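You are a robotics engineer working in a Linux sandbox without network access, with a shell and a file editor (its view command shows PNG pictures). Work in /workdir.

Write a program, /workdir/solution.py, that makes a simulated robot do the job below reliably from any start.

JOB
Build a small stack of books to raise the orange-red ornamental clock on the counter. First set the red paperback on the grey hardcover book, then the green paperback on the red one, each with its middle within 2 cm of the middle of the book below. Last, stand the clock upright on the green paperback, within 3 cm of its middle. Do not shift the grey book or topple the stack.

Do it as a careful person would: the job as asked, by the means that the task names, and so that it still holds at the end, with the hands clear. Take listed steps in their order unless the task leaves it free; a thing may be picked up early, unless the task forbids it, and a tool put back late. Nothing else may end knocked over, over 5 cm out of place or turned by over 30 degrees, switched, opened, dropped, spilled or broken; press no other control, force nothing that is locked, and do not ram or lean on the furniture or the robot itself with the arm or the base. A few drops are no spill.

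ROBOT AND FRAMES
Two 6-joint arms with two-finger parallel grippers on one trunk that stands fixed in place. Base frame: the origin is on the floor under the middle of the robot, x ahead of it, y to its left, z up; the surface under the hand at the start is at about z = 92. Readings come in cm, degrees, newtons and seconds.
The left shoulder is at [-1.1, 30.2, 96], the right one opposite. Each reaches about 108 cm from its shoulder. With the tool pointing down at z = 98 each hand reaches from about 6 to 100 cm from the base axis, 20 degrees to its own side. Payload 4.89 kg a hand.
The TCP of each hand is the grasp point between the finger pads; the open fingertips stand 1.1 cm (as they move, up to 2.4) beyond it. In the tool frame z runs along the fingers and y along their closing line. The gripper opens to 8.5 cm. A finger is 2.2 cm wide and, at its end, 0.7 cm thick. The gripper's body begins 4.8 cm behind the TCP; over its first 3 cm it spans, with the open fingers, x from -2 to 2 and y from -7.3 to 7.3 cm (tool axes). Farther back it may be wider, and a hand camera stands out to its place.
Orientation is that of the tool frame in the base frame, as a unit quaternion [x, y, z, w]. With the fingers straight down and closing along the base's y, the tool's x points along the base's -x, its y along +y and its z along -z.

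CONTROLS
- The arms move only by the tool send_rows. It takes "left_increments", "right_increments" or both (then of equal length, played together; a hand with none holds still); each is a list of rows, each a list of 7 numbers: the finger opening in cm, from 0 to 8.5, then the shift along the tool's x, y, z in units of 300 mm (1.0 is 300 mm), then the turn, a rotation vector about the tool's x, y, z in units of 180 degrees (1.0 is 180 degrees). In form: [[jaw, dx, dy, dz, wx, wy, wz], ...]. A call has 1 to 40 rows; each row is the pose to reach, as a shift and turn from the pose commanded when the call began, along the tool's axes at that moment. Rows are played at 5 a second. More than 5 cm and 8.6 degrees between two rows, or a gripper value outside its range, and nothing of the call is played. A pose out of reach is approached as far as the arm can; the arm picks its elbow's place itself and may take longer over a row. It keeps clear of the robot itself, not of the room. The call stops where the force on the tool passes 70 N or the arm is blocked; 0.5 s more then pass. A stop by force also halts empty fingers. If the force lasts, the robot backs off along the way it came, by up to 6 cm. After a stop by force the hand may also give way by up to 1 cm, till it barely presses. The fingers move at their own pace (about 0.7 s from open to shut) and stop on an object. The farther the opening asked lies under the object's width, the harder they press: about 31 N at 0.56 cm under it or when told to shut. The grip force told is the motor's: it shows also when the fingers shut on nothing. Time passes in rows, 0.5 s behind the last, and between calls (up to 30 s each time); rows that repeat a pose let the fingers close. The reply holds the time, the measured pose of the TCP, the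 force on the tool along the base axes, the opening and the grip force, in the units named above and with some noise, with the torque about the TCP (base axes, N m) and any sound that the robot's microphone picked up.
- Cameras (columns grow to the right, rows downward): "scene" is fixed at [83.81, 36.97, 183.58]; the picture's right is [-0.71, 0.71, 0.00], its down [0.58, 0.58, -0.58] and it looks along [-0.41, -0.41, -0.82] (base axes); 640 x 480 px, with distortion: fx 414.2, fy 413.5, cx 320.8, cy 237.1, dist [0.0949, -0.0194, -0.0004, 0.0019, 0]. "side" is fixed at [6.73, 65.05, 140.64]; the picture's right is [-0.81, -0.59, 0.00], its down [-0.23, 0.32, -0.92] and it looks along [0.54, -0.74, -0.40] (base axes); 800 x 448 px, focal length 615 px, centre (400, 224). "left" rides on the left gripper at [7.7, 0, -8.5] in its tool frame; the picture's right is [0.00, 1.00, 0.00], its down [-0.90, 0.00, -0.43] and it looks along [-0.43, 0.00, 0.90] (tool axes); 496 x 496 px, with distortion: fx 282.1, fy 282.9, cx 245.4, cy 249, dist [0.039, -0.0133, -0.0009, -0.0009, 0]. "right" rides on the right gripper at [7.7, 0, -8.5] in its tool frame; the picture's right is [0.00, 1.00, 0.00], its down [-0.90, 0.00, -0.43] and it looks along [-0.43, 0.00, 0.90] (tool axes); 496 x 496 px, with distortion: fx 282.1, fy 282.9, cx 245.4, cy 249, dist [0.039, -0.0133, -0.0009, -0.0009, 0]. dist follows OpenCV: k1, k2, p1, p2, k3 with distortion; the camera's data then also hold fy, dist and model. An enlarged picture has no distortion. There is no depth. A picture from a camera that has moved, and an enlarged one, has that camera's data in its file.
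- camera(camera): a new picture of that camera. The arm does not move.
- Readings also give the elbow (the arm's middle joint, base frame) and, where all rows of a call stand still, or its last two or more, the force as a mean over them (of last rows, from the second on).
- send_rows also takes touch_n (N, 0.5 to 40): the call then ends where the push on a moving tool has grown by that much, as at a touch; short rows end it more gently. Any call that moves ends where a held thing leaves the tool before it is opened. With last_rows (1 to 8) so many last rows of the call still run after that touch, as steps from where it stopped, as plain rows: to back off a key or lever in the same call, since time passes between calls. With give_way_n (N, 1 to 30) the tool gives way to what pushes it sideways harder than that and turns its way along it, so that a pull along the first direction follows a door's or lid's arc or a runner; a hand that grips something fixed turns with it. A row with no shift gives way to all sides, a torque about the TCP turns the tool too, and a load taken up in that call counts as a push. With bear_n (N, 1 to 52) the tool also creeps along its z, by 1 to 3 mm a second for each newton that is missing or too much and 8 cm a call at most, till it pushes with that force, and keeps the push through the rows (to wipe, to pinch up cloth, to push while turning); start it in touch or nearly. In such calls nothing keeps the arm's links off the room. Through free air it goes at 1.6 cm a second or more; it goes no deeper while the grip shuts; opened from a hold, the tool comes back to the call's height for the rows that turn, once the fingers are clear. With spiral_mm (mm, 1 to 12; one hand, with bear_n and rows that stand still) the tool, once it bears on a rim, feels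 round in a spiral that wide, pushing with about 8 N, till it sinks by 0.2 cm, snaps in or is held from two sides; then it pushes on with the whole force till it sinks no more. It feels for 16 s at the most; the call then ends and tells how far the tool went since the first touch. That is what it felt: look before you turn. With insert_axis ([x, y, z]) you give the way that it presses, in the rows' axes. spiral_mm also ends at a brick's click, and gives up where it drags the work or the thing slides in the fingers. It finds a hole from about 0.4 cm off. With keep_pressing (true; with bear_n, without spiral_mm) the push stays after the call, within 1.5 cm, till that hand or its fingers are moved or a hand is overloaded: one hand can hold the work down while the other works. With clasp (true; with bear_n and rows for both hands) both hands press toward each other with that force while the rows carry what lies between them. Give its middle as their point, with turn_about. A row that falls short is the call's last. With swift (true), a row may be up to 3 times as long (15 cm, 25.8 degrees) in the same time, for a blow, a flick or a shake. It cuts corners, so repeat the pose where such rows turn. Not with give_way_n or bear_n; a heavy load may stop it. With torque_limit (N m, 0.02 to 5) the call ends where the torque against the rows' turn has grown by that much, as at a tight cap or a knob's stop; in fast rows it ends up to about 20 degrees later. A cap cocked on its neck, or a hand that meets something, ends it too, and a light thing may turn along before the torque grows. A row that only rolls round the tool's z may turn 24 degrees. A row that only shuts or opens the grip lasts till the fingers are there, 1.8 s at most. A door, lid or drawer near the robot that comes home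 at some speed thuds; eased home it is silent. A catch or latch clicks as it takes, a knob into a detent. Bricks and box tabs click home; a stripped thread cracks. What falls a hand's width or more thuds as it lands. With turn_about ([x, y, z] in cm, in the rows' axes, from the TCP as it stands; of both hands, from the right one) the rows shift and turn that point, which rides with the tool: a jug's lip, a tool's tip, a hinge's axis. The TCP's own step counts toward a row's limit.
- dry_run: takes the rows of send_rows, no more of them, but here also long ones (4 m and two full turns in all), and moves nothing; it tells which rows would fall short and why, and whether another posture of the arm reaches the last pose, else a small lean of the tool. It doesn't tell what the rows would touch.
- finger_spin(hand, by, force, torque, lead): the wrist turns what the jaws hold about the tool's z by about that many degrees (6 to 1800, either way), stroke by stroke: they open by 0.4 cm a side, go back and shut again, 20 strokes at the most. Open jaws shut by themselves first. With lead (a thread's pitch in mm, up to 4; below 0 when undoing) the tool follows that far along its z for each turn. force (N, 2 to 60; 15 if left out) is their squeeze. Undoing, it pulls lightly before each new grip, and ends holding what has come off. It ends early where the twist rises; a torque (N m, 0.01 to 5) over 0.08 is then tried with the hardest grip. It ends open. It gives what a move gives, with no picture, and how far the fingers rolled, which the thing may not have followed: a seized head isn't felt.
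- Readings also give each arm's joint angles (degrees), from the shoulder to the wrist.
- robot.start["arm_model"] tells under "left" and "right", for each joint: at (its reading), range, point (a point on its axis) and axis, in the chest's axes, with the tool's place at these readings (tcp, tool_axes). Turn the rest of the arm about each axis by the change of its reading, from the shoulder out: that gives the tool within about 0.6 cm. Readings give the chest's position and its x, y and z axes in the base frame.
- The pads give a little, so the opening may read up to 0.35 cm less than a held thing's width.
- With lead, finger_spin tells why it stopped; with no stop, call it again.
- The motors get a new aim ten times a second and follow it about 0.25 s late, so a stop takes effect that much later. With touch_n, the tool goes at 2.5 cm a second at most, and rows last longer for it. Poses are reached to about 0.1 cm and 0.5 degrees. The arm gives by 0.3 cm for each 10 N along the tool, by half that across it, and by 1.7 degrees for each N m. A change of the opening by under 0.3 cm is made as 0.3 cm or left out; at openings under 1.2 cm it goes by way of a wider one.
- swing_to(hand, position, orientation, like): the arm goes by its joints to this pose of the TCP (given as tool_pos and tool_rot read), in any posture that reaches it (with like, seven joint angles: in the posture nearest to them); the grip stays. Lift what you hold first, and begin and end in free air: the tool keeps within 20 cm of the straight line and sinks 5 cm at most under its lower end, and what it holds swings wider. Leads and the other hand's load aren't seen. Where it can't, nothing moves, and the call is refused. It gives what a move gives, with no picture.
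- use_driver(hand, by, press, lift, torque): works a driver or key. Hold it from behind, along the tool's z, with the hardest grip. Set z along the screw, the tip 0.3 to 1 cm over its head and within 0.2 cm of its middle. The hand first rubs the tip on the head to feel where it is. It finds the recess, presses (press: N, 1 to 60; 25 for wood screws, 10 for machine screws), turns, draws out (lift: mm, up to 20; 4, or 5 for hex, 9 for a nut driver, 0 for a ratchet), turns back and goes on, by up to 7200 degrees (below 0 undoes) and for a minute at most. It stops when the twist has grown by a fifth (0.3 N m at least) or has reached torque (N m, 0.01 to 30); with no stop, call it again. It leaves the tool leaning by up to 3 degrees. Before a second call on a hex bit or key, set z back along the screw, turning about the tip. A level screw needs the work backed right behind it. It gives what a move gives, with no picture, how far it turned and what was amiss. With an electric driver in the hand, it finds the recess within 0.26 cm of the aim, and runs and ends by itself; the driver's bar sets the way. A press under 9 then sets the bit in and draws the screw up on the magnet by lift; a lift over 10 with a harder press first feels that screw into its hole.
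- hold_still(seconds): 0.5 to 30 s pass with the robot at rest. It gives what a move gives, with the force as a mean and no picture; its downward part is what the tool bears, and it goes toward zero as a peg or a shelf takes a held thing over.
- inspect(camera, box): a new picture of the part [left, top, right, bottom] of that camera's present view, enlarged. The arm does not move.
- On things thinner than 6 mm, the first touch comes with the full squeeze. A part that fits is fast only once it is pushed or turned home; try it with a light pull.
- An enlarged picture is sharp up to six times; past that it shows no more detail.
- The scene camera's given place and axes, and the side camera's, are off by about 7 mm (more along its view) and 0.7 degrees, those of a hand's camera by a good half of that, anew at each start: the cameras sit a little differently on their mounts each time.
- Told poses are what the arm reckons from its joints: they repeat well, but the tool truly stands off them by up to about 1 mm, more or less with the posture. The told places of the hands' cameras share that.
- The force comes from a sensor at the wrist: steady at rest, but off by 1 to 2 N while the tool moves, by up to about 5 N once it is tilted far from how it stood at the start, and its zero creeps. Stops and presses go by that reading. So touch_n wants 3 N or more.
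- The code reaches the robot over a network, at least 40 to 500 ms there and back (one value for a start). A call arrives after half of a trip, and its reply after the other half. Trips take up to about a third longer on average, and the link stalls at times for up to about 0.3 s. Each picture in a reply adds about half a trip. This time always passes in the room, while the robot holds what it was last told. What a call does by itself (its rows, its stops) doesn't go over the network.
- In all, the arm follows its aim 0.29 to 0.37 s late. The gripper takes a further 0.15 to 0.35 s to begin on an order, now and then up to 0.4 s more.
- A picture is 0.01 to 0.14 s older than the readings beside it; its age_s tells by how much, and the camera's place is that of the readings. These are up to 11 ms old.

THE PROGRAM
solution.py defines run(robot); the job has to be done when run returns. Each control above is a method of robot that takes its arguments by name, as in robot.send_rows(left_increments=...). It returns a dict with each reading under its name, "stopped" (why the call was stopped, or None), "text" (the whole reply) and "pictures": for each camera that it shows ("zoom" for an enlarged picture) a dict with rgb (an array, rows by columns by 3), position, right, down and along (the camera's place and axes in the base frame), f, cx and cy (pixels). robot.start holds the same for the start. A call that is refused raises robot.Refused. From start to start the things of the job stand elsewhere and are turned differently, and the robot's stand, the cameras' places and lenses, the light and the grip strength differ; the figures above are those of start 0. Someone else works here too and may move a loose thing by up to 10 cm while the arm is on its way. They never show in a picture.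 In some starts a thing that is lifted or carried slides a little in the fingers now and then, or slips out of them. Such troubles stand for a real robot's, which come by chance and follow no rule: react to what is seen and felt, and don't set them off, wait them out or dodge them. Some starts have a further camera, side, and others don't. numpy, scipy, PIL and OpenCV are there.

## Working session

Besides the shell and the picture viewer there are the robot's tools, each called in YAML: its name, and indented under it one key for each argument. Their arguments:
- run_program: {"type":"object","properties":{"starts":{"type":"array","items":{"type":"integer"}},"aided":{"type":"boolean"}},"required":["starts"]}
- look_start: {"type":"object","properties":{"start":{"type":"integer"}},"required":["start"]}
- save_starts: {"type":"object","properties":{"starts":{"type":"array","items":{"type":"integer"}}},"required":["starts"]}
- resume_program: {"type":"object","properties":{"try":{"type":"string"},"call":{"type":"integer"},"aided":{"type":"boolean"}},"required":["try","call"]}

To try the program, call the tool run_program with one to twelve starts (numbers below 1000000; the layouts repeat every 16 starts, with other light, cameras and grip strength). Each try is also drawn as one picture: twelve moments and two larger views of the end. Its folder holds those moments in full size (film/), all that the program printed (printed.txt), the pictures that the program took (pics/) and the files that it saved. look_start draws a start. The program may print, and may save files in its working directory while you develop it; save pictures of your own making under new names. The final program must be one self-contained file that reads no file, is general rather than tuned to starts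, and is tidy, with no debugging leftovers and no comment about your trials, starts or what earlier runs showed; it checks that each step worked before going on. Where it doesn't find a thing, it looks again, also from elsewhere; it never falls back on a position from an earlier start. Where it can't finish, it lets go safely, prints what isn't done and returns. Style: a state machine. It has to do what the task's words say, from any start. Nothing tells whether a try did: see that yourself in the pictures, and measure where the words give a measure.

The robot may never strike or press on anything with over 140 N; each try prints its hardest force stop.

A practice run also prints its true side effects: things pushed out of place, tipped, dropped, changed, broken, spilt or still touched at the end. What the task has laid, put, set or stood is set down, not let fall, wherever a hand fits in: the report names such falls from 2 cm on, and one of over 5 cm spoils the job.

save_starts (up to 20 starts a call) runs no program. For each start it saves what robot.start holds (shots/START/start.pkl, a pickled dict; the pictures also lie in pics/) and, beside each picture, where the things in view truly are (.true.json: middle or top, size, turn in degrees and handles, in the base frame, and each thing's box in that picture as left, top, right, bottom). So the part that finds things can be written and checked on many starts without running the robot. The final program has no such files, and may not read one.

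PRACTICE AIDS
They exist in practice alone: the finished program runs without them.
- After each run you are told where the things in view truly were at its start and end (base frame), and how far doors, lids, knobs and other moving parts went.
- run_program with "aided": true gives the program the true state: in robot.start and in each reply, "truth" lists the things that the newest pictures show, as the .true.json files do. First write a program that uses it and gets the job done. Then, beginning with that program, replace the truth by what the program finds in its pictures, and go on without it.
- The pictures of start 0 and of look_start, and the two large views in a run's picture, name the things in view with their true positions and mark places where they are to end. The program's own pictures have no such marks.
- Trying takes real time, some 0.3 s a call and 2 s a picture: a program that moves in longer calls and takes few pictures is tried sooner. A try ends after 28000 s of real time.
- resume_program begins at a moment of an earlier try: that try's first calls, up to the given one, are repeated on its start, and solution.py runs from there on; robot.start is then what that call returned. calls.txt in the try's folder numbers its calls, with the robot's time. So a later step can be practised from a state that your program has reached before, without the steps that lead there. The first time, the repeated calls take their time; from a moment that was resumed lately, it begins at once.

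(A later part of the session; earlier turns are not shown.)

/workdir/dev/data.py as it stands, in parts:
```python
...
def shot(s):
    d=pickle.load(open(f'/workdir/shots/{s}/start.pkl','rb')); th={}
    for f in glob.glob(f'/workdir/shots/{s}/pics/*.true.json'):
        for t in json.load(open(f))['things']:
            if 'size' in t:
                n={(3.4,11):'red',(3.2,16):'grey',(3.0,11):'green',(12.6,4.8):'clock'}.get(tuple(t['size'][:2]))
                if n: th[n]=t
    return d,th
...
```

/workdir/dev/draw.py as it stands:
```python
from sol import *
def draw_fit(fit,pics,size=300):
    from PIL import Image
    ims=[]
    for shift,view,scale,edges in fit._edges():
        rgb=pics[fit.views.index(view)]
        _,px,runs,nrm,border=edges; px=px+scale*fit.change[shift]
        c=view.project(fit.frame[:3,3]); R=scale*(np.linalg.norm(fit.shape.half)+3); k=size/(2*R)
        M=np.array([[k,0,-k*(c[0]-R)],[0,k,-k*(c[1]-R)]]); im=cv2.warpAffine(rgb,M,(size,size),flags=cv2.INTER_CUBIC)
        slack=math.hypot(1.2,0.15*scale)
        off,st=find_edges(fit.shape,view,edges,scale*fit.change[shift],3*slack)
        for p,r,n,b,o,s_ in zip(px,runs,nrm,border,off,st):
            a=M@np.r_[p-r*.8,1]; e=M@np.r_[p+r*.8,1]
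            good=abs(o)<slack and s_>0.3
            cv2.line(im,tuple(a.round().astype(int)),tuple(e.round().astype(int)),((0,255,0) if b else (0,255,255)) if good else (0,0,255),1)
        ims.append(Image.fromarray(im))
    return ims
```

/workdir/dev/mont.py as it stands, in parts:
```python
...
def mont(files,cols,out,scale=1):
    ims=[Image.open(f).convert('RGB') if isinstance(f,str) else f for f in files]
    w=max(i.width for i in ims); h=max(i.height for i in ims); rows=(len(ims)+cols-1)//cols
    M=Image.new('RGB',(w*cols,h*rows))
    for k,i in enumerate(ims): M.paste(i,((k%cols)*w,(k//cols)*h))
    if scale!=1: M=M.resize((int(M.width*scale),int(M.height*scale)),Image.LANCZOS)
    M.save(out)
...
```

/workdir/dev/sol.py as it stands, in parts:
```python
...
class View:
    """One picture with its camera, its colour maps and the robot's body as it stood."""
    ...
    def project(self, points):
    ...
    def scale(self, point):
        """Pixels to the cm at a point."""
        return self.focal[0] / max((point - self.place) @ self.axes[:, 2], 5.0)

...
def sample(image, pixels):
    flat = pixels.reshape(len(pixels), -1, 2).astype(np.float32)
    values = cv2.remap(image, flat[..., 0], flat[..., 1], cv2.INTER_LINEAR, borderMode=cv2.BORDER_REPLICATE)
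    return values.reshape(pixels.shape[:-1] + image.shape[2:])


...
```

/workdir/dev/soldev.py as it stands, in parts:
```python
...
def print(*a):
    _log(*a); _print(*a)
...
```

View /workdir/runs/019_start12/film.png

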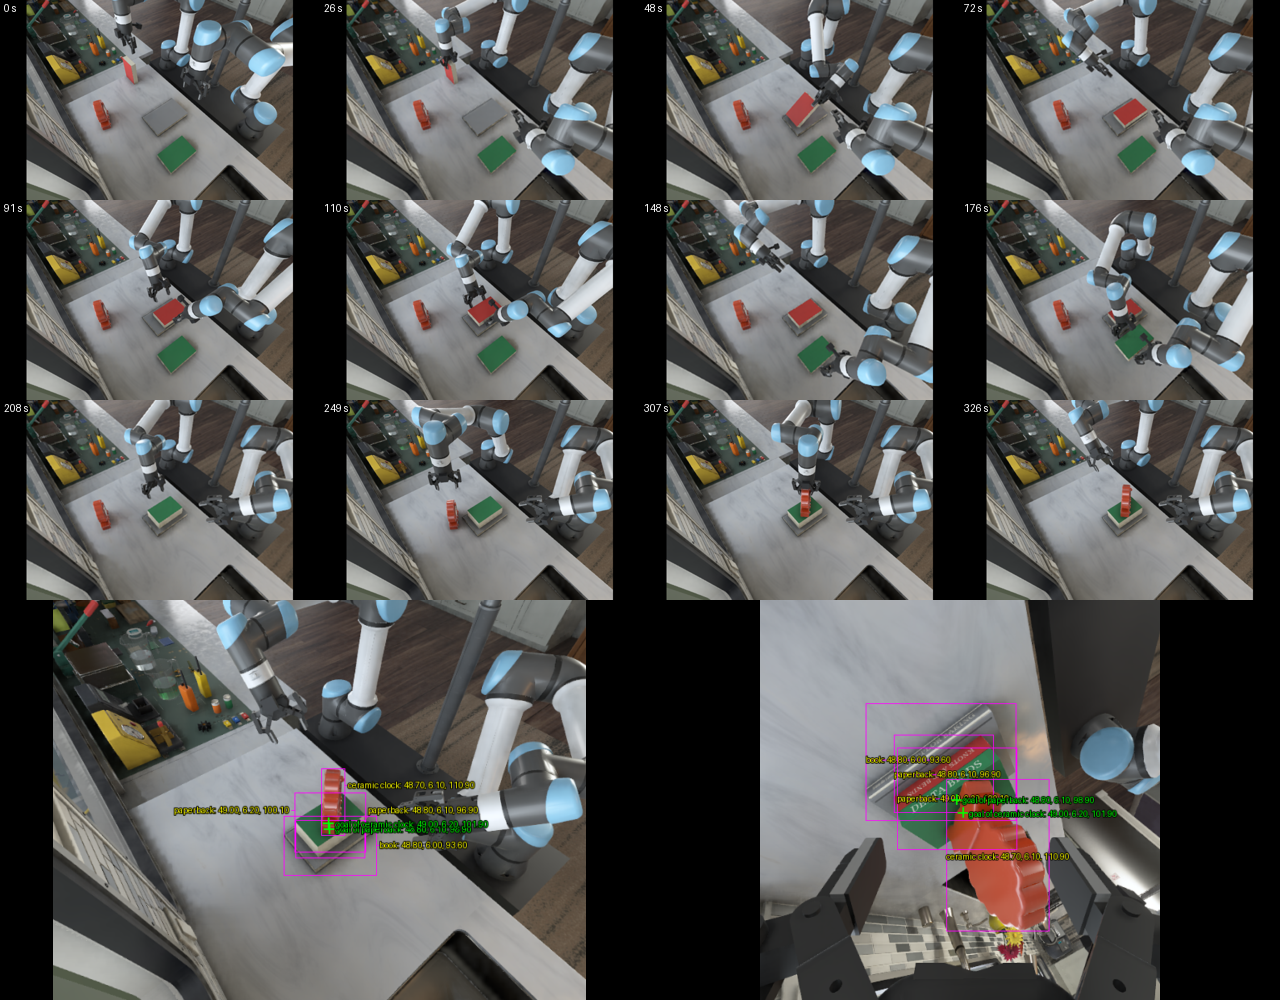

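```bash
cd /workdir/runs && grep -n "" 019_start12/log.txt | sed -n '1,32p' | cut -c1-260; echo ...; grep -n -A16 "plan.*clock" 019_start12/log.txt | cut -c1-260 | head -24; echo; grep -n -B3 -A8 "see7 " 019_start25/log.txt | cut -c1-300
```

```text
1:  see0 #0 5.0s green (58.6 27.5 93.5) s0 q0.95/234 d0.44 e(-0.1 -0.5 -0.0) | red (47.0 -34.0 100.8) s0 q0.94/209 d0.31 e(0.0 0.5 0.1) | clock (78.5 -13.9 101.3) s0 q0.76/223 d0.89 e(-0.4 0.3 0.0) | grey (48.6 5.9 93.6) s0 q0.81/568 d0.49 e(-0.2 -0.1 0.0)
2:CHOOSE None
3:   plan 1.1s red grey Pinch ['right'] cost 0.0 (0, -1) [ 0. -0. -1.]
4:APPROACH red
5:  #1 t9.9 rows 14 l[48.94, 27.84, 116.76] F[-1.9, -2.8, 0.8] w8.53  
6:  #2 t14.8 rows 20 r[46.94, -34.06, 114.92] F[0.5, 0.3, -0.1] w6.43  
7:  see1 #6 3.7s green (58.5 27.5 93.5) s0 q0.94/194 d0.45 e(-0.2 -0.5 -0.0) | red (47.2 -34.1 100.8) s0 q0.94/182 d0.29 e(0.2 0.4 0.1) | clock (78.5 -13.8 101.3) s0 q0.74/223 d1.34 e(-0.4 0.4 0.0) | grey (48.6 5.8 93.6) s0 q0.86/433 d0.51 e(-0.2 -0.2 0.0)
8:GRASP red
9:  #7 t20.2 rows 1 r[47.19, -34.11, 114.89] F[-0.2, -0.1, 0.4] w6.43  
10:  #8 t24.6 rows 18 r[47.19, -34.13, 105.91] F[-0.1, -0.3, 0.2] w6.43  
11:  #9 t26.4 rows 3 r[47.16, -34.13, 105.91] F[-0.8, -0.5, 0.0] w3.81  
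12:CARRY red
13:  #10 t31.5 rows 20 r[46.25, -12.02, 110.0] F[-1.1, -0.8, -3.7] w3.4  
14:  see2 #14 0.2s green (58.5 27.6 93.5) s0 q0.94/194 d0.45 e(-0.2 -0.4 -0.0) | red (50.2 -15.8 103.4) s30 q0.81/194 d0.54 e(-0.1 0.4 0.3) | clock (78.5 -13.8 101.3) s0 q0.77/298 d0.72 e(-0.4 0.4 0.0) | grey (48.6 5.8 93.6) s0 q0.85/494 d0.48 e(-0.2 -0.2 0.0)
15:     in hand [7.7 3.7 0.1] [-1.  0. -0.]
16:CARRY red
17:  #15 t37.8 rows 22 r[44.11, 9.53, 110.87] F[-2.6, -1.4, -3.4] w3.4  
18:  see3 #19 3.7s green (58.5 27.7 93.5) s0 q0.90/215 d0.46 e(-0.2 -0.3 -0.0) | red (50.6 5.7 106.5) s35 q0.86/173 d0.40 e(-0.1 0.3 0.2) | clock (78.5 -13.8 101.3) s0 q0.69/261 d1.34 e(-0.4 0.4 0.0) | grey (48.7 5.9 93.6) s0 q0.82/475 d0.53 e(-0.1 -0.1 0.0)
19:     in hand [7.8 3.9 0.1] [-1.   -0.   -0.01]
20:SET_DOWN red
21:  #20 t43.4 rows 2 r[44.01, 9.78, 109.73] F[-2.3, -0.8, -3.2] w3.4  
22:  #21 t48.4 rows 27 r[44.01, 9.8, 106.02] F[-2.0, -1.9, -1.9] w3.4 stopped in row 22 (right hand): the force on the tool changed by as much as was asked; the commanded pose now  
23:  see4 #25 3.5s green (58.5 27.8 93.5) s0 q0.91/209 d0.46 e(-0.2 -0.2 -0.0) | red (50.5 5.8 101.7) s35 q0.77/198 d0.50 e(0.0 0.2 0.2) | clock (78.5 -13.8 101.3) s0 q0.69/273 d1.30 e(-0.4 0.4 0.0) | grey (48.7 6.2 93.6) s0 q0.81/433 d0.40 e(-0.1 0.2 0.0)
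24:     in hand [7.8 3.9 0.1] [-1.   -0.   -0.01]
25:RELEASE red
26:  #26 t54.7 rows 3 r[44.0, 9.81, 105.98] F[-2.5, -0.8, -2.1] w6.09  
27:  #27 t61.5 rows 30 r[38.3, 9.85, 100.66] F[-2.0, -0.8, -0.5] w6.05  
28:  #28 t63.3 rows 5 r[36.33, 9.82, 107.62] F[-2.0, -0.8, -1.2] w6.05  
29:WITHDRAW red
30:  #29 t72.2 rows 40 r[46.67, -13.25, 112.68] F[-1.2, 4.0, 3.1] w8.53  
31:  #30 t74.0 rows 5 r[49.11, -15.72, 116.76] F[-2.2, 6.0, 4.2] w8.53  
32:LOOK red
...
99:   plan 0.3s clock green Pinch ['right'] cost 0.0 (47, 1) [ 0.  0. -1.]
100-APPROACH clock
101-  #101 t226.0 rows 17 r[78.68, -13.77, 115.22] F[-0.4, -0.4, 0.1] w7.85  
102-  see14 #105 5.5s green (49.1 6.0 100.1) s0 q0.92/237 d0.40 e(0.1 -0.2 0.0) | red (48.9 6.1 96.9) s0 kept(0.48/66,0.15/177,0.08/159,0.23/228,0.20/194,0.48/66,0.11/165,0.11/62,0.49/65,0.11/167,0.11/60,0.49/65,0.09/177,0.07/70,0.04/111,0.05/104,0.05/83,0.04/
103-GRASP clock
104-  #106 t233.2 rows 1 r[78.76, -13.82, 115.45] F[-0.7, -0.1, 0.1] w7.85  
105-  #107 t237.8 rows 19 r[78.69, -13.84, 106.48] F[-0.6, 0.3, 0.5] w7.85  
106-  #108 t239.6 rows 3 r[78.73, -13.85, 106.46] F[1.2, -2.0, 1.5] w5.61  
107-CARRY clock
108-  #109 t243.8 rows 19 r[64.5, -4.39, 114.94] F[-0.4, -0.1, 0.1] w2.55 stopped in row 17 (right hand): the held thing left the tool; the commanded pose is now the measured one 
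109-CARRY: the clock left the grip
110-RECOVER clock
111-  #110 t246.3 rows 3 r[64.49, -4.38, 114.94] F[0.0, 0.2, -0.1] w7.85  
112-  #111 t248.8 rows 8 r[64.47, -4.36, 121.92] F[-0.4, -0.1, 0.3] w7.85  
113-  see15 #115 6.1s green (49.1 6.0 100.1) s0 q0.94/292 d0.35 e(0.1 -0.2 0.0) | red (48.9 6.1 96.9) s0 q0.65/80 d0.97 e(0.1 0.0 0.0) | clock (65.1 -3.4 101.3) s0 q0.72/183 d0.74 e(-0.2 0.3 0.0) | grey (49.0 5.9 93.6) s0 q0.83/471 d0.50 e(0.2 -0.1 -0.0)
114-WITHDRAW clock
115-  #116 t259.0 rows 13 r[48.04, -14.01, 118.97] F[-0.8, 3.3, 3.1] w8.53  
--
119:   plan 0.6s clock green Pinch ['right'] cost 0.0 (47, 1) [-0. -0. -1.]
120-APPROACH clock
121-  #121 t269.2 rows 10 r[65.01, -3.26, 115.4] F[-0.4, 0.0, -0.1] w7.85  
122-  see17 #125 6.3s green (49.0 6.0 100.1) s0 q0.93/280 d0.34 e(-0.0 -0.2 0.0) | red (48.9 6.1 96.9) s0 q0.56/82 d1.55 e(0.1 0.0 0.0) | clock (65.1 -3.3 101.3) s0 q0.66/186 d0.79 e(-0.2 0.4 0.0) | grey (48.9 5.8 93.6) s0 q0.82/467 d0.51 e(0.1 -0.2 -0.0)
123-GRASP clock
124-  #126 t277.3 rows 1 r[65.1, -3.32, 115.43] F[-0.3, -0.1, 0.5] w7.85  

52-  #51 t121.3 rows 16 l[52.62, 19.6, 104.1] F[-0.1, 25.0, 0.2] w8.57 r[52.7, 5.94, 103.84] F[0.5, -26.3, -3.3] w8.57  
53-  #52 t125.4 rows 16 l[49.9, 12.96, 104.05] F[-1.3, 23.8, 0.6] w8.57 r[49.9, -0.7, 103.65] F[2.3, -25.3, -3.4] w8.57  
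54-  #53 t126.8 rows 3 l[49.8, 12.54, 103.19] F[-0.6, 25.3, -0.1] w8.57 r[49.76, -1.16, 103.15] F[0.7, -26.7, -2.5] w8.57  
55:  see7 #57 1.2s green (49.6 5.6 102.3) s0 q0.76/128 d0.48 e(0.1 0.0 -0.4) | red (49.7 5.7 96.9) s0 q0.86/61 d2.41 e(4.6 -0.7 -0.0) | clock (70.5 -27.3 101.3) s0 q0.77/95 d2.94 e(-0.4 0.3 0.0) | grey (48.8 6.1 93.6) s0 q0.81/135 d0.76 e(-0.0 0.1 -0.0)
56-     in hand [0.2 6.9 0.9] [ 0.3 -6.8  0.8] [ 0.01 -0.49 -0.87] [ 0.    0.33 -0.94]
57-SET_DOWN green
58-  #58 t131.2 rows 3 l[49.84, 12.57, 102.2] F[-1.8, 25.1, 0.2] w8.57 r[49.94, -1.14, 102.1] F[1.9, -26.7, -2.2] w8.57  
59-  #59 t134.0 rows 14 l[49.83, 12.59, 100.67] F[0.7, 1.5, 1.0] w8.52 r[49.94, -1.15, 100.59] F[0.1, -2.7, -0.2] w8.52 stopped in row 10 (right hand): the force on the tool changed by as much as was asked; the commanded pose now  
60-  see8 #63 2.2s green (49.7 5.7 99.6) s0 q0.79/125 d0.41 e(0.1 0.1 -0.5) | red (49.7 5.7 96.9) s0 q0.83/33 d3.18 e(4.6 -0.7 -0.0) | clock (70.5 -27.3 101.3) s0 q0.72/100 d3.38 e(-0.4 0.3 0.0) | grey (48.8 6.1 93.6) s0 q0.83/135 d0.69 e(0.0 0.1 -0.0)
61-     in hand [0.1 6.9 1.1] [ 0.3 -6.8  1. ] [ 0.01 -0.49 -0.87] [ 0.01  0.33 -0.95]
62-RELEASE green
63-  #64 t140.2 rows 7 l[49.81, 14.19, 100.67] F[0.5, -1.4, 0.4] w8.52 r[49.93, -2.77, 100.62] F[-0.4, 0.1, -0.8] w8.52  
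```

```bash
cd /workdir/dev && cat replay.py t_one.py bench.py mont.py; ls ../runs/019_start25/pics | sed -n 20,40p
```

```text
import glob,pickle,os,re,numpy as np
from sol import *
import vis
from data import shot
def groups(run):
    fs=sorted(glob.glob(f'/workdir/runs/{run}/pics/*.png')); fs=[f for f in fs if re.search(r'/\d+_(scene|left|right|side)\.png',f)]
    n=len([f for f in fs if '/000_' in f])
    return [fs[i:i+n] for i in range(0,len(fs),n)]
def views_at(run,k,widths={}):
    """k-th look of a run (0 = start)"""
    d,_=shot(0); pics={re.search(r'_(\w+)\.png$',os.path.basename(f)).group(1):vis.load(f) for f in groups(run)[k]}
    balls=[];tools={}
    st=f'/workdir/runs/{run}/see{k}.pkl'; st=pickle.load(open(st,'rb')) if os.path.exists(st) else None
    for h in HANDS:
        p=pics[h]; R=np.column_stack([p['right'],p['down'],p['along']])@CAMERA_AXES.T
        R=Rotation.from_matrix(R).as_matrix(); T=pose(p['position']-R@CAMERA_PLACE,R); tools[h]=T
        a=Arm(h,d); c,r=a.balls(np.nan_to_num(a.joints(T)),widths.get(h,8.5)); balls.append((c[0],r))
    balls=st['balls'] if st else [np.concatenate(x) for x in zip(*balls)]
    return [View(p,c in HANDS,balls) for c,p in pics.items()],[p['rgb'] for p in pics.values()],tools,st
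def which(run,num): return next(i for i,g in enumerate(groups(run)) if any(f'/{num:03d}_' in f for f in g))
from bench import *
import draw,mont
run,k,name=sys.argv[1],int(sys.argv[2]),sys.argv[3]
sc,views,rgb,st=seq(run,upto=k)
print({a:b['centre'] for a,b in st['truth'].items()}); FITS.clear()
if st['held']: sc.check_held(st['held'],st['thing'],mkgrip(st),views)
sc.update(views,st['held'])
fs=[f for f in FITS if f.name==name]; tr=np.array(st['truth'][name]['centre'])
b=max(fs,key=lambda f:f.score); F=sc.frames[name].copy(); F[:3,3]=tr; t=Fit(name,F,views,sc.others(name),0.4,(0.1,0.1,1e-3,1e-3,1e-3,10))
print(fmt(b),fmt(t)); A=draw.draw_fit(b,rgb,400); B=draw.draw_fit(t,rgb,400)
from PIL import Image
mont.mont(A+[Image.new('RGB',(1,1))]*(4-len(A))+B,4,'/tmp/a.png')
from replay import *
import sys,time,sol
FITS=[]
_f0=Fit.__init__
def _f(s,name,*a,**k): _f0(s,name,*a,**k); s.name=name; FITS.append(s)
Fit.__init__=_f
def mkgrip(st):
    k,tools,across=st['grip']; return Grip(tools,across,0,0,0)
def fmt(f): return '(%.1f %.1f %.1f) s%.0f q%.2f/%.0f sc%.0f d%.1f'%(*f.frame[:3,3],slant(f.frame),f.quality,f.seen,f.score,f.doubt)
def seq(run,N=30,drop=(),verbose=False,upto=None):
    sc=Scene(); prev=None; bad=n=0; T=0; errs=[]
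    for k in range(min(N,len(glob.glob(f'/workdir/runs/{run}/see*.pkl')))):
        views,rgb,tools,st=views_at(run,k); held=st['held']; tr={a:np.array(b['centre']) for a,b in st['truth'].items()}
        if 'side' in drop and len(views)==4: views=views[:3] if k else views[:3]
        if prev and prev!=held and prev in st['frames']:
            F=st['frames'][prev]
            if np.linalg.norm(F[:3,3]-tr[prev])>5: F=sc.frames[prev]
            if slant(F)<3: F=squared(prev,F,tr[prev][2]-np.abs(F[2,:3])@SHAPES[prev].half)
            sc.put(prev,F)
        if upto==k: return sc,views,rgb,st
        t=time.process_time(); FITS.clear()
        if held:
            F=st['thing']
            if np.linalg.norm(F[:3,3]-tr[held])>6 and held in sc.frames: sc.put(held,moved(sc.frames[held],tr[held]-sc.frames[held][:3,3]))
            else: sc.check_held(held,F,mkgrip(st),views)
        sc.update(views,held); T+=time.process_time()-t; prev=held; n+=1; out=[]
        for name in SHAPES:
            lost=name not in sc.frames or False
            e=sc.frames[name][:3,3]-tr[name] if name in sc.frames and name in tr else np.zeros(3); errs.append(np.linalg.norm(e))
            if lost or np.abs(e).max()>1.2 or verbose:
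                fs=[f for f in FITS if f.name==name]; b=max(fs,key=lambda f:f.score)
                near_=min(fs,key=lambda f:np.linalg.norm(f.frame[:3,3]-tr.get(name,0))-0.01*f.score)
                out.append(f'{name}{"*" if name==held else ""} {"LOST" if lost else ""} e{e.round(1)} stay {fmt(fs[0])}'+(f' best {fmt(b)}' if b is not fs[0] else '')+(f' near {fmt(near_)}' if near_ is not b and near_ is not fs[0] else ''))
        if out: bad+=1; print(f'  {run} {k} held={held}:',' | '.join(out))
    print(run,'looks',n,'bad',bad,'rms %.2f'%np.sqrt(np.mean(np.minimum(errs,2)**2)),'%.1fs'%T,flush=True)
if __name__=='__main__':
    for r in sys.argv[2:]: seq(r,int(sys.argv[1]))
import sys
from PIL import Image
def mont(files,cols,out,scale=1):
    ims=[Image.open(f).convert('RGB') if isinstance(f,str) else f for f in files]
    w=max(i.width for i in ims); h=max(i.height for i in ims); rows=(len(ims)+cols-1)//cols
    M=Image.new('RGB',(w*cols,h*rows))
    for k,i in enumerate(ims): M.paste(i,((k%cols)*w,(k//cols)*h))
    if scale!=1: M=M.resize((int(M.width*scale),int(M.height*scale)),Image.LANCZOS)
    M.save(out)
if __name__=='__main__':
    mont(sys.argv[4:],int(sys.argv[1]),sys.argv[3],float(sys.argv[2]))
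015_right.png
016_left.json
016_left.png
017_side.json
017_side.png
020_scene.json
020_scene.png
021_right.json
021_right.png
022_left.json
022_left.png
023_side.json
023_side.png
027_scene.json
027_scene.png
028_right.json
028_right.png
029_left.json
029_left.png
030_side.json
030_side.png
```

```bash
cd /workdir/runs && grep -n -E "see[4-9] " 019_start25/log.txt | sed -E 's/.*(see[0-9]+ #[0-9]+).*(red \([^|]*)\|.*/\1 \2/' | cut -c1-200; cd ../dev; python3 t_one.py 019_start25 7 red
```

```text
see4 #25 red (50.6 5.8 101.5) s34 q0.85/126 d0.26 e(-0.2 -0.1 -0.1) 
see5 #34 red (49.6 5.6 96.9) s0 q0.94/206 d0.35 e(-0.0 -0.3 -0.0) 
see6 #41 red (49.7 5.7 96.9) s0 q0.79/84 d1.03 e(0.1 -0.2 -0.0) 
see7 #57 red (49.7 5.7 96.9) s0 q0.86/61 d2.41 e(4.6 -0.7 -0.0) 
see8 #63 red (49.7 5.7 96.9) s0 q0.83/33 d3.18 e(4.6 -0.7 -0.0) 
see9 #71 red (44.9 6.0 96.9) s0 q0.91/123 d0.42 e(-0.2 -0.4 -0.0) 
{'red': [45.1, 6.4, 96.9], 'grey': [48.8, 6.0, 93.6], 'green': [49.5, 5.6, 102.7], 'clock': [70.9, -27.6, 101.3]}
(46.7 4.6 96.9) s0 q0.86/61 sc51 d2.4 (45.1 6.4 96.9) s0 q0.73/64 sc36 d0.3
```

View /tmp/a.png

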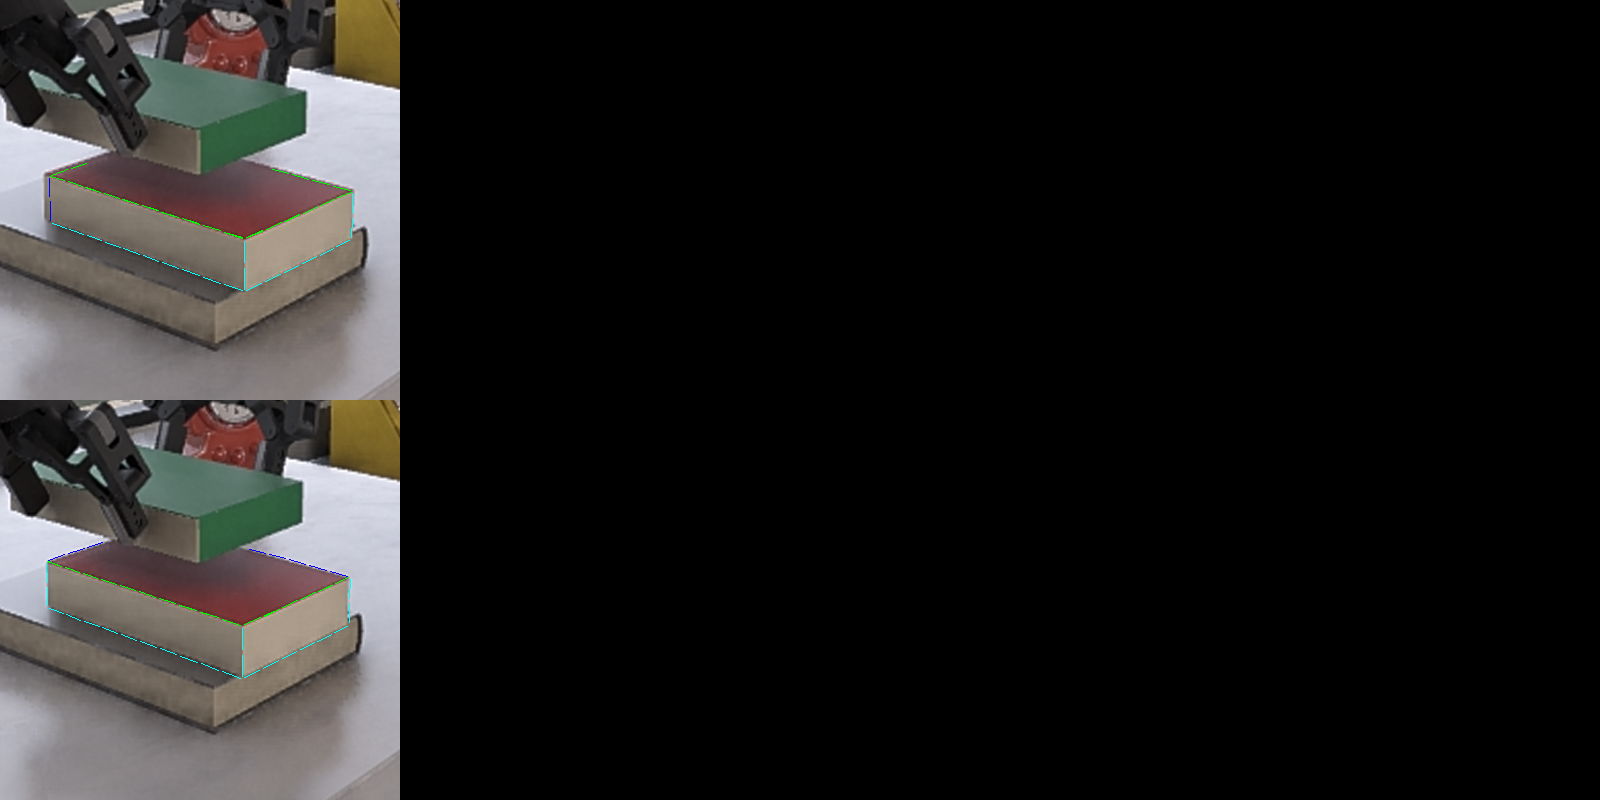

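```bash
cd /workdir && for d in shots/*; do n=$(ls $d/pics | grep -c side.png); echo -n "$(basename $d):$n "; done; echo; for d in runs/01[5-9]*; do n=$(ls $d/pics | grep -c 000_side.png); [ $n = 0 ] && echo -n "$d "; done; echo; ls runs/008_start6/pics | head -60; cat dev/data.py; cat dev/mock.py
```

```text
0:1 1:1 10:1 11:1 12:1 13:1 14:1 15:1 16:1 17:1 18:1 19:1 2:1 20:1 21:1 22:1 23:1 24:1 25:1 26:1 27:1 28:1 29:1 3:1 30:1 31:1 38:1 4:1 5:1 54:1 6:1 7:1 70:1 8:1 86:1 9:1 
runs/015_start3 runs/016_start4 
000_left.json
000_left.png
000_right.json
000_right.png
000_scene.json
000_scene.png
000_side.json
000_side.png
005_right.json
005_right.png
008_right.json
008_right.png
012_right.json
012_right.png
015_right.json
015_right.png
019_right.json
019_right.png
022_right.json
022_right.png
import json,glob,pickle,math,numpy as np
def shot(s):
    d=pickle.load(open(f'/workdir/shots/{s}/start.pkl','rb')); th={}
    for f in glob.glob(f'/workdir/shots/{s}/pics/*.true.json'):
        for t in json.load(open(f))['things']:
            if 'size' in t:
                n={(3.4,11):'red',(3.2,16):'grey',(3.0,11):'green',(12.6,4.8):'clock'}.get(tuple(t['size'][:2]))
                if n: th[n]=t
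    return d,th
ALL=sorted(int(p.split('/')[-1]) for p in glob.glob('/workdir/shots/*'))
import sys,time,numpy as np,math
import sol
from sol import *
from data import shot
class Mock:
    class Refused(Exception): pass
    def __init__(s,d):
        s.start=d; s.r={k:v for k,v in d.items() if k!='pictures'}; s.arms={h:Arm(h,d) for h in HANDS}; s.rows=0; s.calls=0; s.job=None
    def T(s,h): return pose(s.r[h+'_tool_pos'],Rotation.from_quat(s.r[h+'_tool_rot']).as_matrix())
    def send_rows(s,touch_n=None,bear_n=None,**k):
        s.r=dict(s.r); s.r['stopped']=None; s.calls+=1
        for key,rows in k.items():
            h=key.split('_')[0]; T0=s.T(h); prev=np.eye(4); assert 1<=len(rows)<=40
            if touch_n==4: rows=rows[:len(rows)//2]; s.r['stopped']='touch'
            for r in rows:
                D=pose(np.array(r[1:4])*30,Rotation.from_rotvec(np.array(r[4:])*math.pi).as_matrix()); d,a=apart(prev,D); prev=D
                assert d<5 and a<8.6,(d,a)
                q=s.arms[h].joints(T0@D)[0]
                if np.isnan(q).any(): print('   !! out of comfort',h,(T0@D)[:3,3].round(1))
                else: s.r[h+'_joint angles']=list(np.insert(q,2,0))
            T=T0@D; s.r[h+'_tool_pos']=list(T[:3,3]); s.r[h+'_tool_rot']=list(Rotation.from_matrix(T[:3,:3]).as_quat())
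            s.r[h+'_grip_width']=rows[-1][0] or s.job.grip.width
        s.rows+=len(rows)
        return s.r
def truth_frames(th):
    F={}
    for n,t in th.items():
        R=turn(UP,t['yaw'])
        if n=='red': R=R@axes(AHEAD,-LEFT)
        if n=='clock': R=R@axes(LEFT,AHEAD)
        if R[2,0]<-0.5: R=R@turn(UP,180)
        F[n]=pose(t['centre'],R)
    return F
Body.look=lambda s:[]
Body.views=lambda s,p:[]
Scene.update=lambda s,v,held=None:None
Scene.check_held=lambda s,n,f,a,v:s.put(n,f)
Clasp._squeeze=lambda s,b:26
def go(s,edit=None,verbose=True):
    d,th=shot(s); m=Mock(d); j=Job(m); m.job=j; j.scene.frames=truth_frames(th)
    if edit: edit(j.scene.frames)
    p0=j._plan_carry
    def plan():
        t=time.time(); ok=p0()
        if not ok: print("  no carry plan",j.name); return ok
        print(f'  plan {time.time()-t:.1f}s',j.name,j.below,type(j.grip).__name__,list(j.grip.tools),'cost',j.grip.cost,j.way_up[1:],*(np.round(t[:3,2],2) for t in j.grip.at(j.scene.frames[j.name]).values()),'land',*(np.round(t[:3,2],2) for t in j.grip.at(j._placing().landing).values()))
        return ok
    j._plan_carry=plan
    t=time.time(); j.run(); print(s,'rows',m.rows,'calls',m.calls,f'{time.time()-t:.1f}s',flush=True)
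if __name__=='__main__':
    for s in sys.argv[1:]: go(int(s))
```

look_start:
  start: 6

```text
t: 0.0
left_tool_pos: [38.72, -2.81, 122.37]
left_tool_rot: [0.0, 1.0, 0.0, 0.0]
left_force: [0.0, 0.0, 0.0]
left_torque: [0.0, 0.0, 0.0]
left_grip_width: 8.53
left_grip_force: 0.2
left_joint angles: [39.9, 7.5, 0.0, 70.1, 77.6, 90.0, 39.9]
left_elbow: [9.79, 37.91, 138.09]
right_tool_pos: [40.85, -43.76, 122.48]
right_tool_rot: [0.0, 1.0, 0.0, -0.001]
right_force: [0.0, 0.0, 0.0]
right_torque: [0.0, 0.0, 0.0]
right_grip_width: 8.53
right_grip_force: 0.1
right_joint angles: [-25.4, -21.2, 0.0, 94.8, 73.6, 90.1, -25.4]
right_elbow: [-7.49, -34.8, 135.61]
chest position: [-0.0, 0.0, 96.01]
chest axes: [[1.0, 0.0, 0.0], [0.0, 1.0, 0.0], [0.0, 0.0, 1.0]]
pictures: runs/020_start6/pics/000_scene.png, runs/020_start6/pics/000_right.png, runs/020_start6/pics/000_left.png, runs/020_start6/pics/000_side.png
```

```bash
cd /workdir && python3 dev/mont.py 2 1 /tmp/a.png runs/020_start6/pics/000_{scene,side,right,left}.png; python3 dev/mont.py 3 1 /tmp/b.png runs/008_start6/pics/0{05,08,12,15,19,22}_right.png; python3 - <<'E'
import sys; sys.path.insert(0,'dev')
from data import *
for s in (6,22,38,54,70,86):
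    d,th=shot(s); print(s,{k:(v['centre'],v.get('yaw')) for k,v in th.items()}, d['right_tool_pos'], d['pictures']['scene']['position'], d['pictures']['side']['position'])
E
```

```text
6 {'red': ([62.2, -104.3, 86.4], 142.0), 'grey': ([48.7, -4.0, 93.6], -180.0), 'green': ([58.7, 18.0, 93.5], 178.0), 'clock': ([74.6, -40.8, 101.3], -108.0)} [40.85, -43.76, 122.48] [ -42.09 -136.19  185.97] [ 83.38  68.84 142.9 ]
22 {'red': ([62.2, -104.3, 86.4], 142.0), 'grey': ([48.7, -4.0, 93.6], -180.0), 'green': ([58.7, 18.0, 93.5], 178.0), 'clock': ([74.6, -40.8, 101.3], -108.0)} [14.84, -66.4, 121.34] [ 76.25  44.57 184.2 ] [-170.83 -136.69  163.9 ]
38 {'red': ([62.2, -104.3, 86.4], 142.0), 'grey': ([48.7, -4.0, 93.6], -180.0), 'green': ([58.7, 18.0, 93.5], 178.0), 'clock': ([74.6, -40.8, 101.3], -108.0)} [34.55, -52.03, 117.97] [ 80.22  58.8  167.3 ] [ -50.1  -155.15  131.73]
54 {'red': ([62.2, -104.3, 86.4], 142.0), 'grey': ([48.7, -4.0, 93.6], -180.0), 'green': ([58.7, 18.0, 93.5], 178.0), 'clock': ([74.6, -40.8, 101.3], -108.0)} [35.41, -43.45, 126.26] [  19.11 -140.34  167.51] [ -43.59 -101.25  147.32]
70 {'red': ([62.2, -104.3, 86.4], 142.0), 'grey': ([48.7, -4.0, 93.6], -180.0), 'green': ([58.7, 18.0, 93.5], 178.0), 'clock': ([74.6, -40.8, 101.3], -108.0)} [16.08, -67.36, 119.22] [ 62.04  44.49 188.55] [-120.23 -125.47  158.3 ]
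86 {'red': ([62.2, -104.3, 86.4], 142.0), 'grey': ([48.7, -4.0, 93.6], -180.0), 'green': ([58.7, 18.0, 93.5], 178.0), 'clock': ([74.6, -40.8, 101.3], -108.0)} [17.31, -68.68, 118.0] [ 70.18  43.74 187.78] [-157.44 -163.06  159.56]
```

View /tmp/a.png

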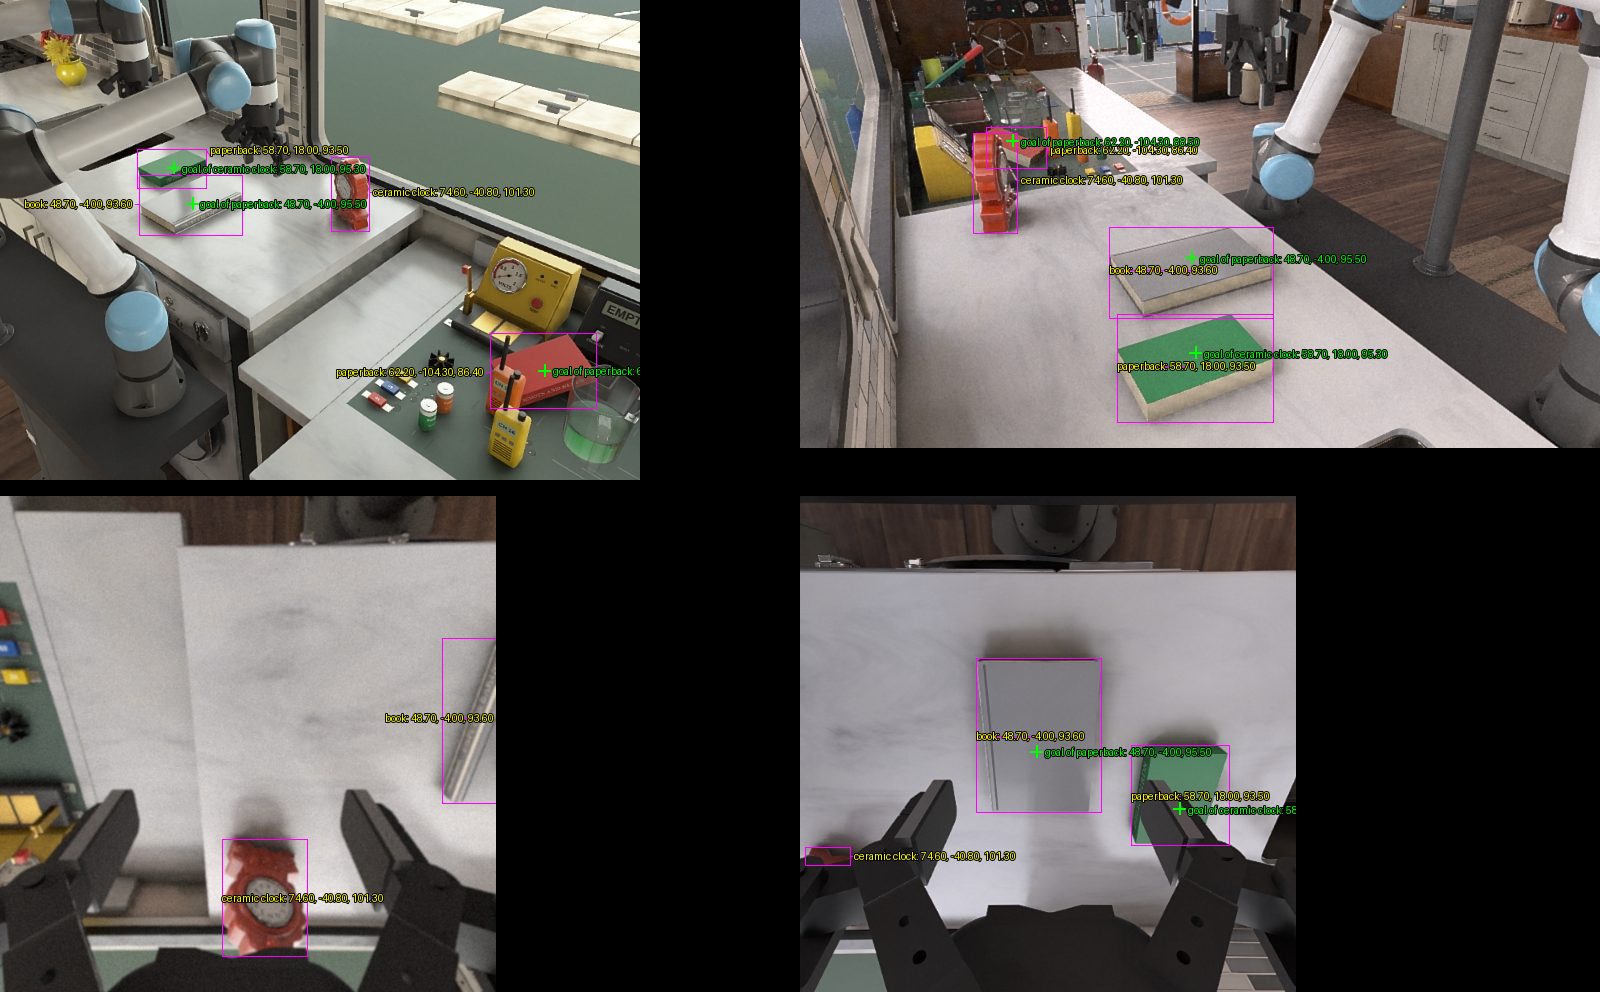

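View /tmp/b.png

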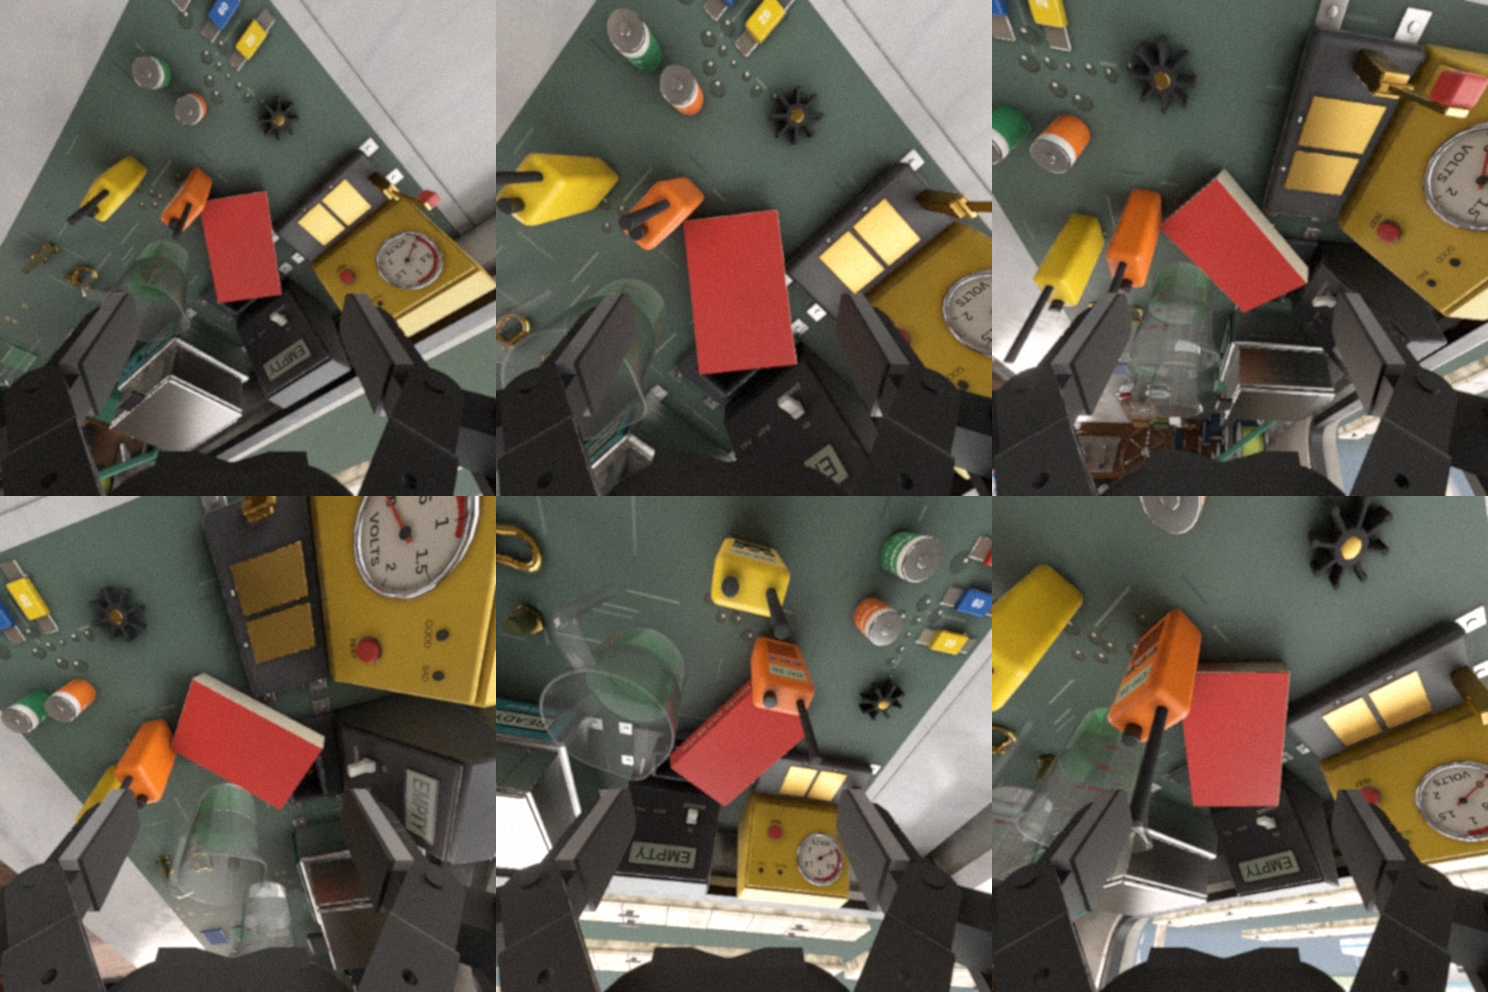

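```bash
cd /workdir/dev && cat vis.py | head -30; cat draw.py; cat > t6.py <<'E'
from sol import *
from data import *
import mont
from PIL import Image
ims=[]
for s in (6,22,38,54,70,86):
    d,th=shot(s)
    for c in ('scene','side'):
        p=d['pictures'][c]; v=View(p,False,(np.zeros((1,3))-500,np.zeros(1)))
        px=v.project(np.array([[62.2,-104.3,88]]))[0]; sc=v.scale(np.array([62.2,-104.3,88])); r=int(22*sc)
        im=Image.fromarray(np.asarray(p['rgb'])[...,:3]).crop((int(px[0]-r),int(px[1]-r),int(px[0]+r),int(px[1]+r))).resize((260,260),Image.BICUBIC); ims.append(im)
        f=lambda P:sample(v.tones,v.project(np.array([[P]])))[0,0]/[1,1.5,1.5]
        print(s,c,'scale %.1f'%sc,'book',f([62.2,-104.3,88]).round(2),'radio',f([50.5,-102.5,88]).round(2),'clock',f([74.6,-40.8,95.5]).round(2))
mont.mont(ims,6,'/tmp/a.png')
E
python3 t6.py
```

```text
import json, numpy as np, cv2
from PIL import Image
def load(path):
    d=json.load(open(path.replace('.png','.json')))
    for k in('position','right','down','along'): d[k]=np.array(d[k])
    d['rgb']=np.array(Image.open(path).convert('RGB')); return d
def proj(d,P):
    P=np.asarray(P,float); q=(P-d['position'])@np.column_stack([d['right'],d['down'],d['along']])
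    x=q[...,0]/q[...,2]; y=q[...,1]/q[...,2]
    k1,k2,p1,p2,k3=d.get('dist',[0]*5); r=x*x+y*y; s=1+r*(k1+r*(k2+r*k3))
    return np.stack([d['f']*(x*s+2*p1*x*y+p2*(r+2*x*x))+d['cx'],d.get('fy',d['f'])*(y*s+p1*(r+2*y*y)+2*p2*x*y)+d['cy']],-1)
def rect(d,o,a,b,ra,rb,px=20,grid=1):
    A,B=np.meshgrid(np.arange(ra[0],ra[1],1/px),np.arange(rb[1],rb[0],-1/px))
    uv=proj(d,np.array(o)+A[...,None]*np.array(a)+B[...,None]*np.array(b)).astype(np.float32)
    im=cv2.remap(d['rgb'],uv[...,0],uv[...,1],cv2.INTER_CUBIC)
    if grid:
        for i in range(int(ra[0]),int(ra[1])+1):
            if i%grid: continue
            for j in range(int(rb[0]),int(rb[1])+1):
                if j%grid: continue
                cv2.circle(im,(int((i-ra[0])*px),int((rb[1]-j)*px)),2 if (i%(5*grid)==0 and j%(5*grid)==0) else 1,(0,255,0) if i and j else (255,255,0),-1)
    return Image.fromarray(im)
def ray(d,uv):
    K=np.array([[d['f'],0,d['cx']],[0,d.get('fy',d['f']),d['cy']],[0,0,1]])
    x,y=cv2.undistortPoints(np.array([[uv]],float),K,np.array(d.get('dist',[0]*5),float))[0,0]
    v=d['along']+x*d['right']+y*d['down']; return v/np.linalg.norm(v)
def hit(d,uv,z):
    v=ray(d,uv); return d['position']+v*(z-d['position'][2])/v[2]
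from sol import *
def draw_fit(fit,pics,size=300):
    from PIL import Image
    ims=[]
    for shift,view,scale,edges in fit._edges():
        rgb=pics[fit.views.index(view)]
        _,px,runs,nrm,border=edges; px=px+scale*fit.change[shift]
        c=view.project(fit.frame[:3,3]); R=scale*(np.linalg.norm(fit.shape.half)+3); k=size/(2*R)
        M=np.array([[k,0,-k*(c[0]-R)],[0,k,-k*(c[1]-R)]]); im=cv2.warpAffine(rgb,M,(size,size),flags=cv2.INTER_CUBIC)
        slack=math.hypot(1.2,0.15*scale)
        off,st=find_edges(fit.shape,view,edges,scale*fit.change[shift],3*slack)
        for p,r,n,b,o,s_ in zip(px,runs,nrm,border,off,st):
            a=M@np.r_[p-r*.8,1]; e=M@np.r_[p+r*.8,1]
            good=abs(o)<slack and s_>0.3
            cv2.line(im,tuple(a.round().astype(int)),tuple(e.round().astype(int)),((0,255,0) if b else (0,255,255)) if good else (0,0,255),1)
        ims.append(Image.fromarray(im))
    return ims
6 scene scale 4.7 book [ 4.4   0.81 -0.02] radio [ 3.99  0.48 -0.41] clock [ 4.07  0.77 -0.17]
6 side scale 3.2 book [ 4.54  0.66 -0.07] radio [ 4.52  0.64 -0.85] clock [ 3.93  1.02 -0.62]
22 scene scale 2.4 book [ 4.21  0.94 -0.06] radio [ 4.44  0.66 -0.89] clock [ 4.39  0.56 -0.1 ]
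22 side scale 2.6 book [5.   0.31 0.01] radio [ 4.8   0.29 -0.45] clock [ 4.32  0.67 -0.08]
38 scene scale 2.7 book [ 4.39  0.86 -0.07] radio [ 4.68  0.26 -0.26] clock [ 4.58  0.45 -0.06]
38 side scale 5.0 book [4.54 0.57 0.01] radio [ 4.96  0.14 -0.69] clock [ 4.08  0.72 -0.13]
54 scene scale 5.2 book [ 4.15  0.99 -0.02] radio [ 4.6   0.58 -0.69] clock [ 3.99  0.93 -0.37]
54 side scale 5.6 book [ 4.44  0.36 -0.04] radio [ 4.49  0.65 -0.69] clock [ 4.1   0.75 -0.14]
70 scene scale 2.2 book [ 4.1   0.89 -0.05] radio [ 4.37  0.54 -0.51] clock [ 4.22  0.65 -0.12]
70 side scale 3.3 book [ 3.66  0.6  -0.3 ] radio [ 4.56  0.48 -0.34] clock [ 4.08  0.82 -0.19]
86 scene scale 2.3 book [ 4.3   0.91 -0.04] radio [ 4.52  0.65 -0.94] clock [ 4.33  0.68 -0.14]
86 side scale 2.7 book [ 4.99  0.1  -0.32] radio [ 3.99  0.69 -0.58] clock [ 3.95  0.62 -0.1 ]
```

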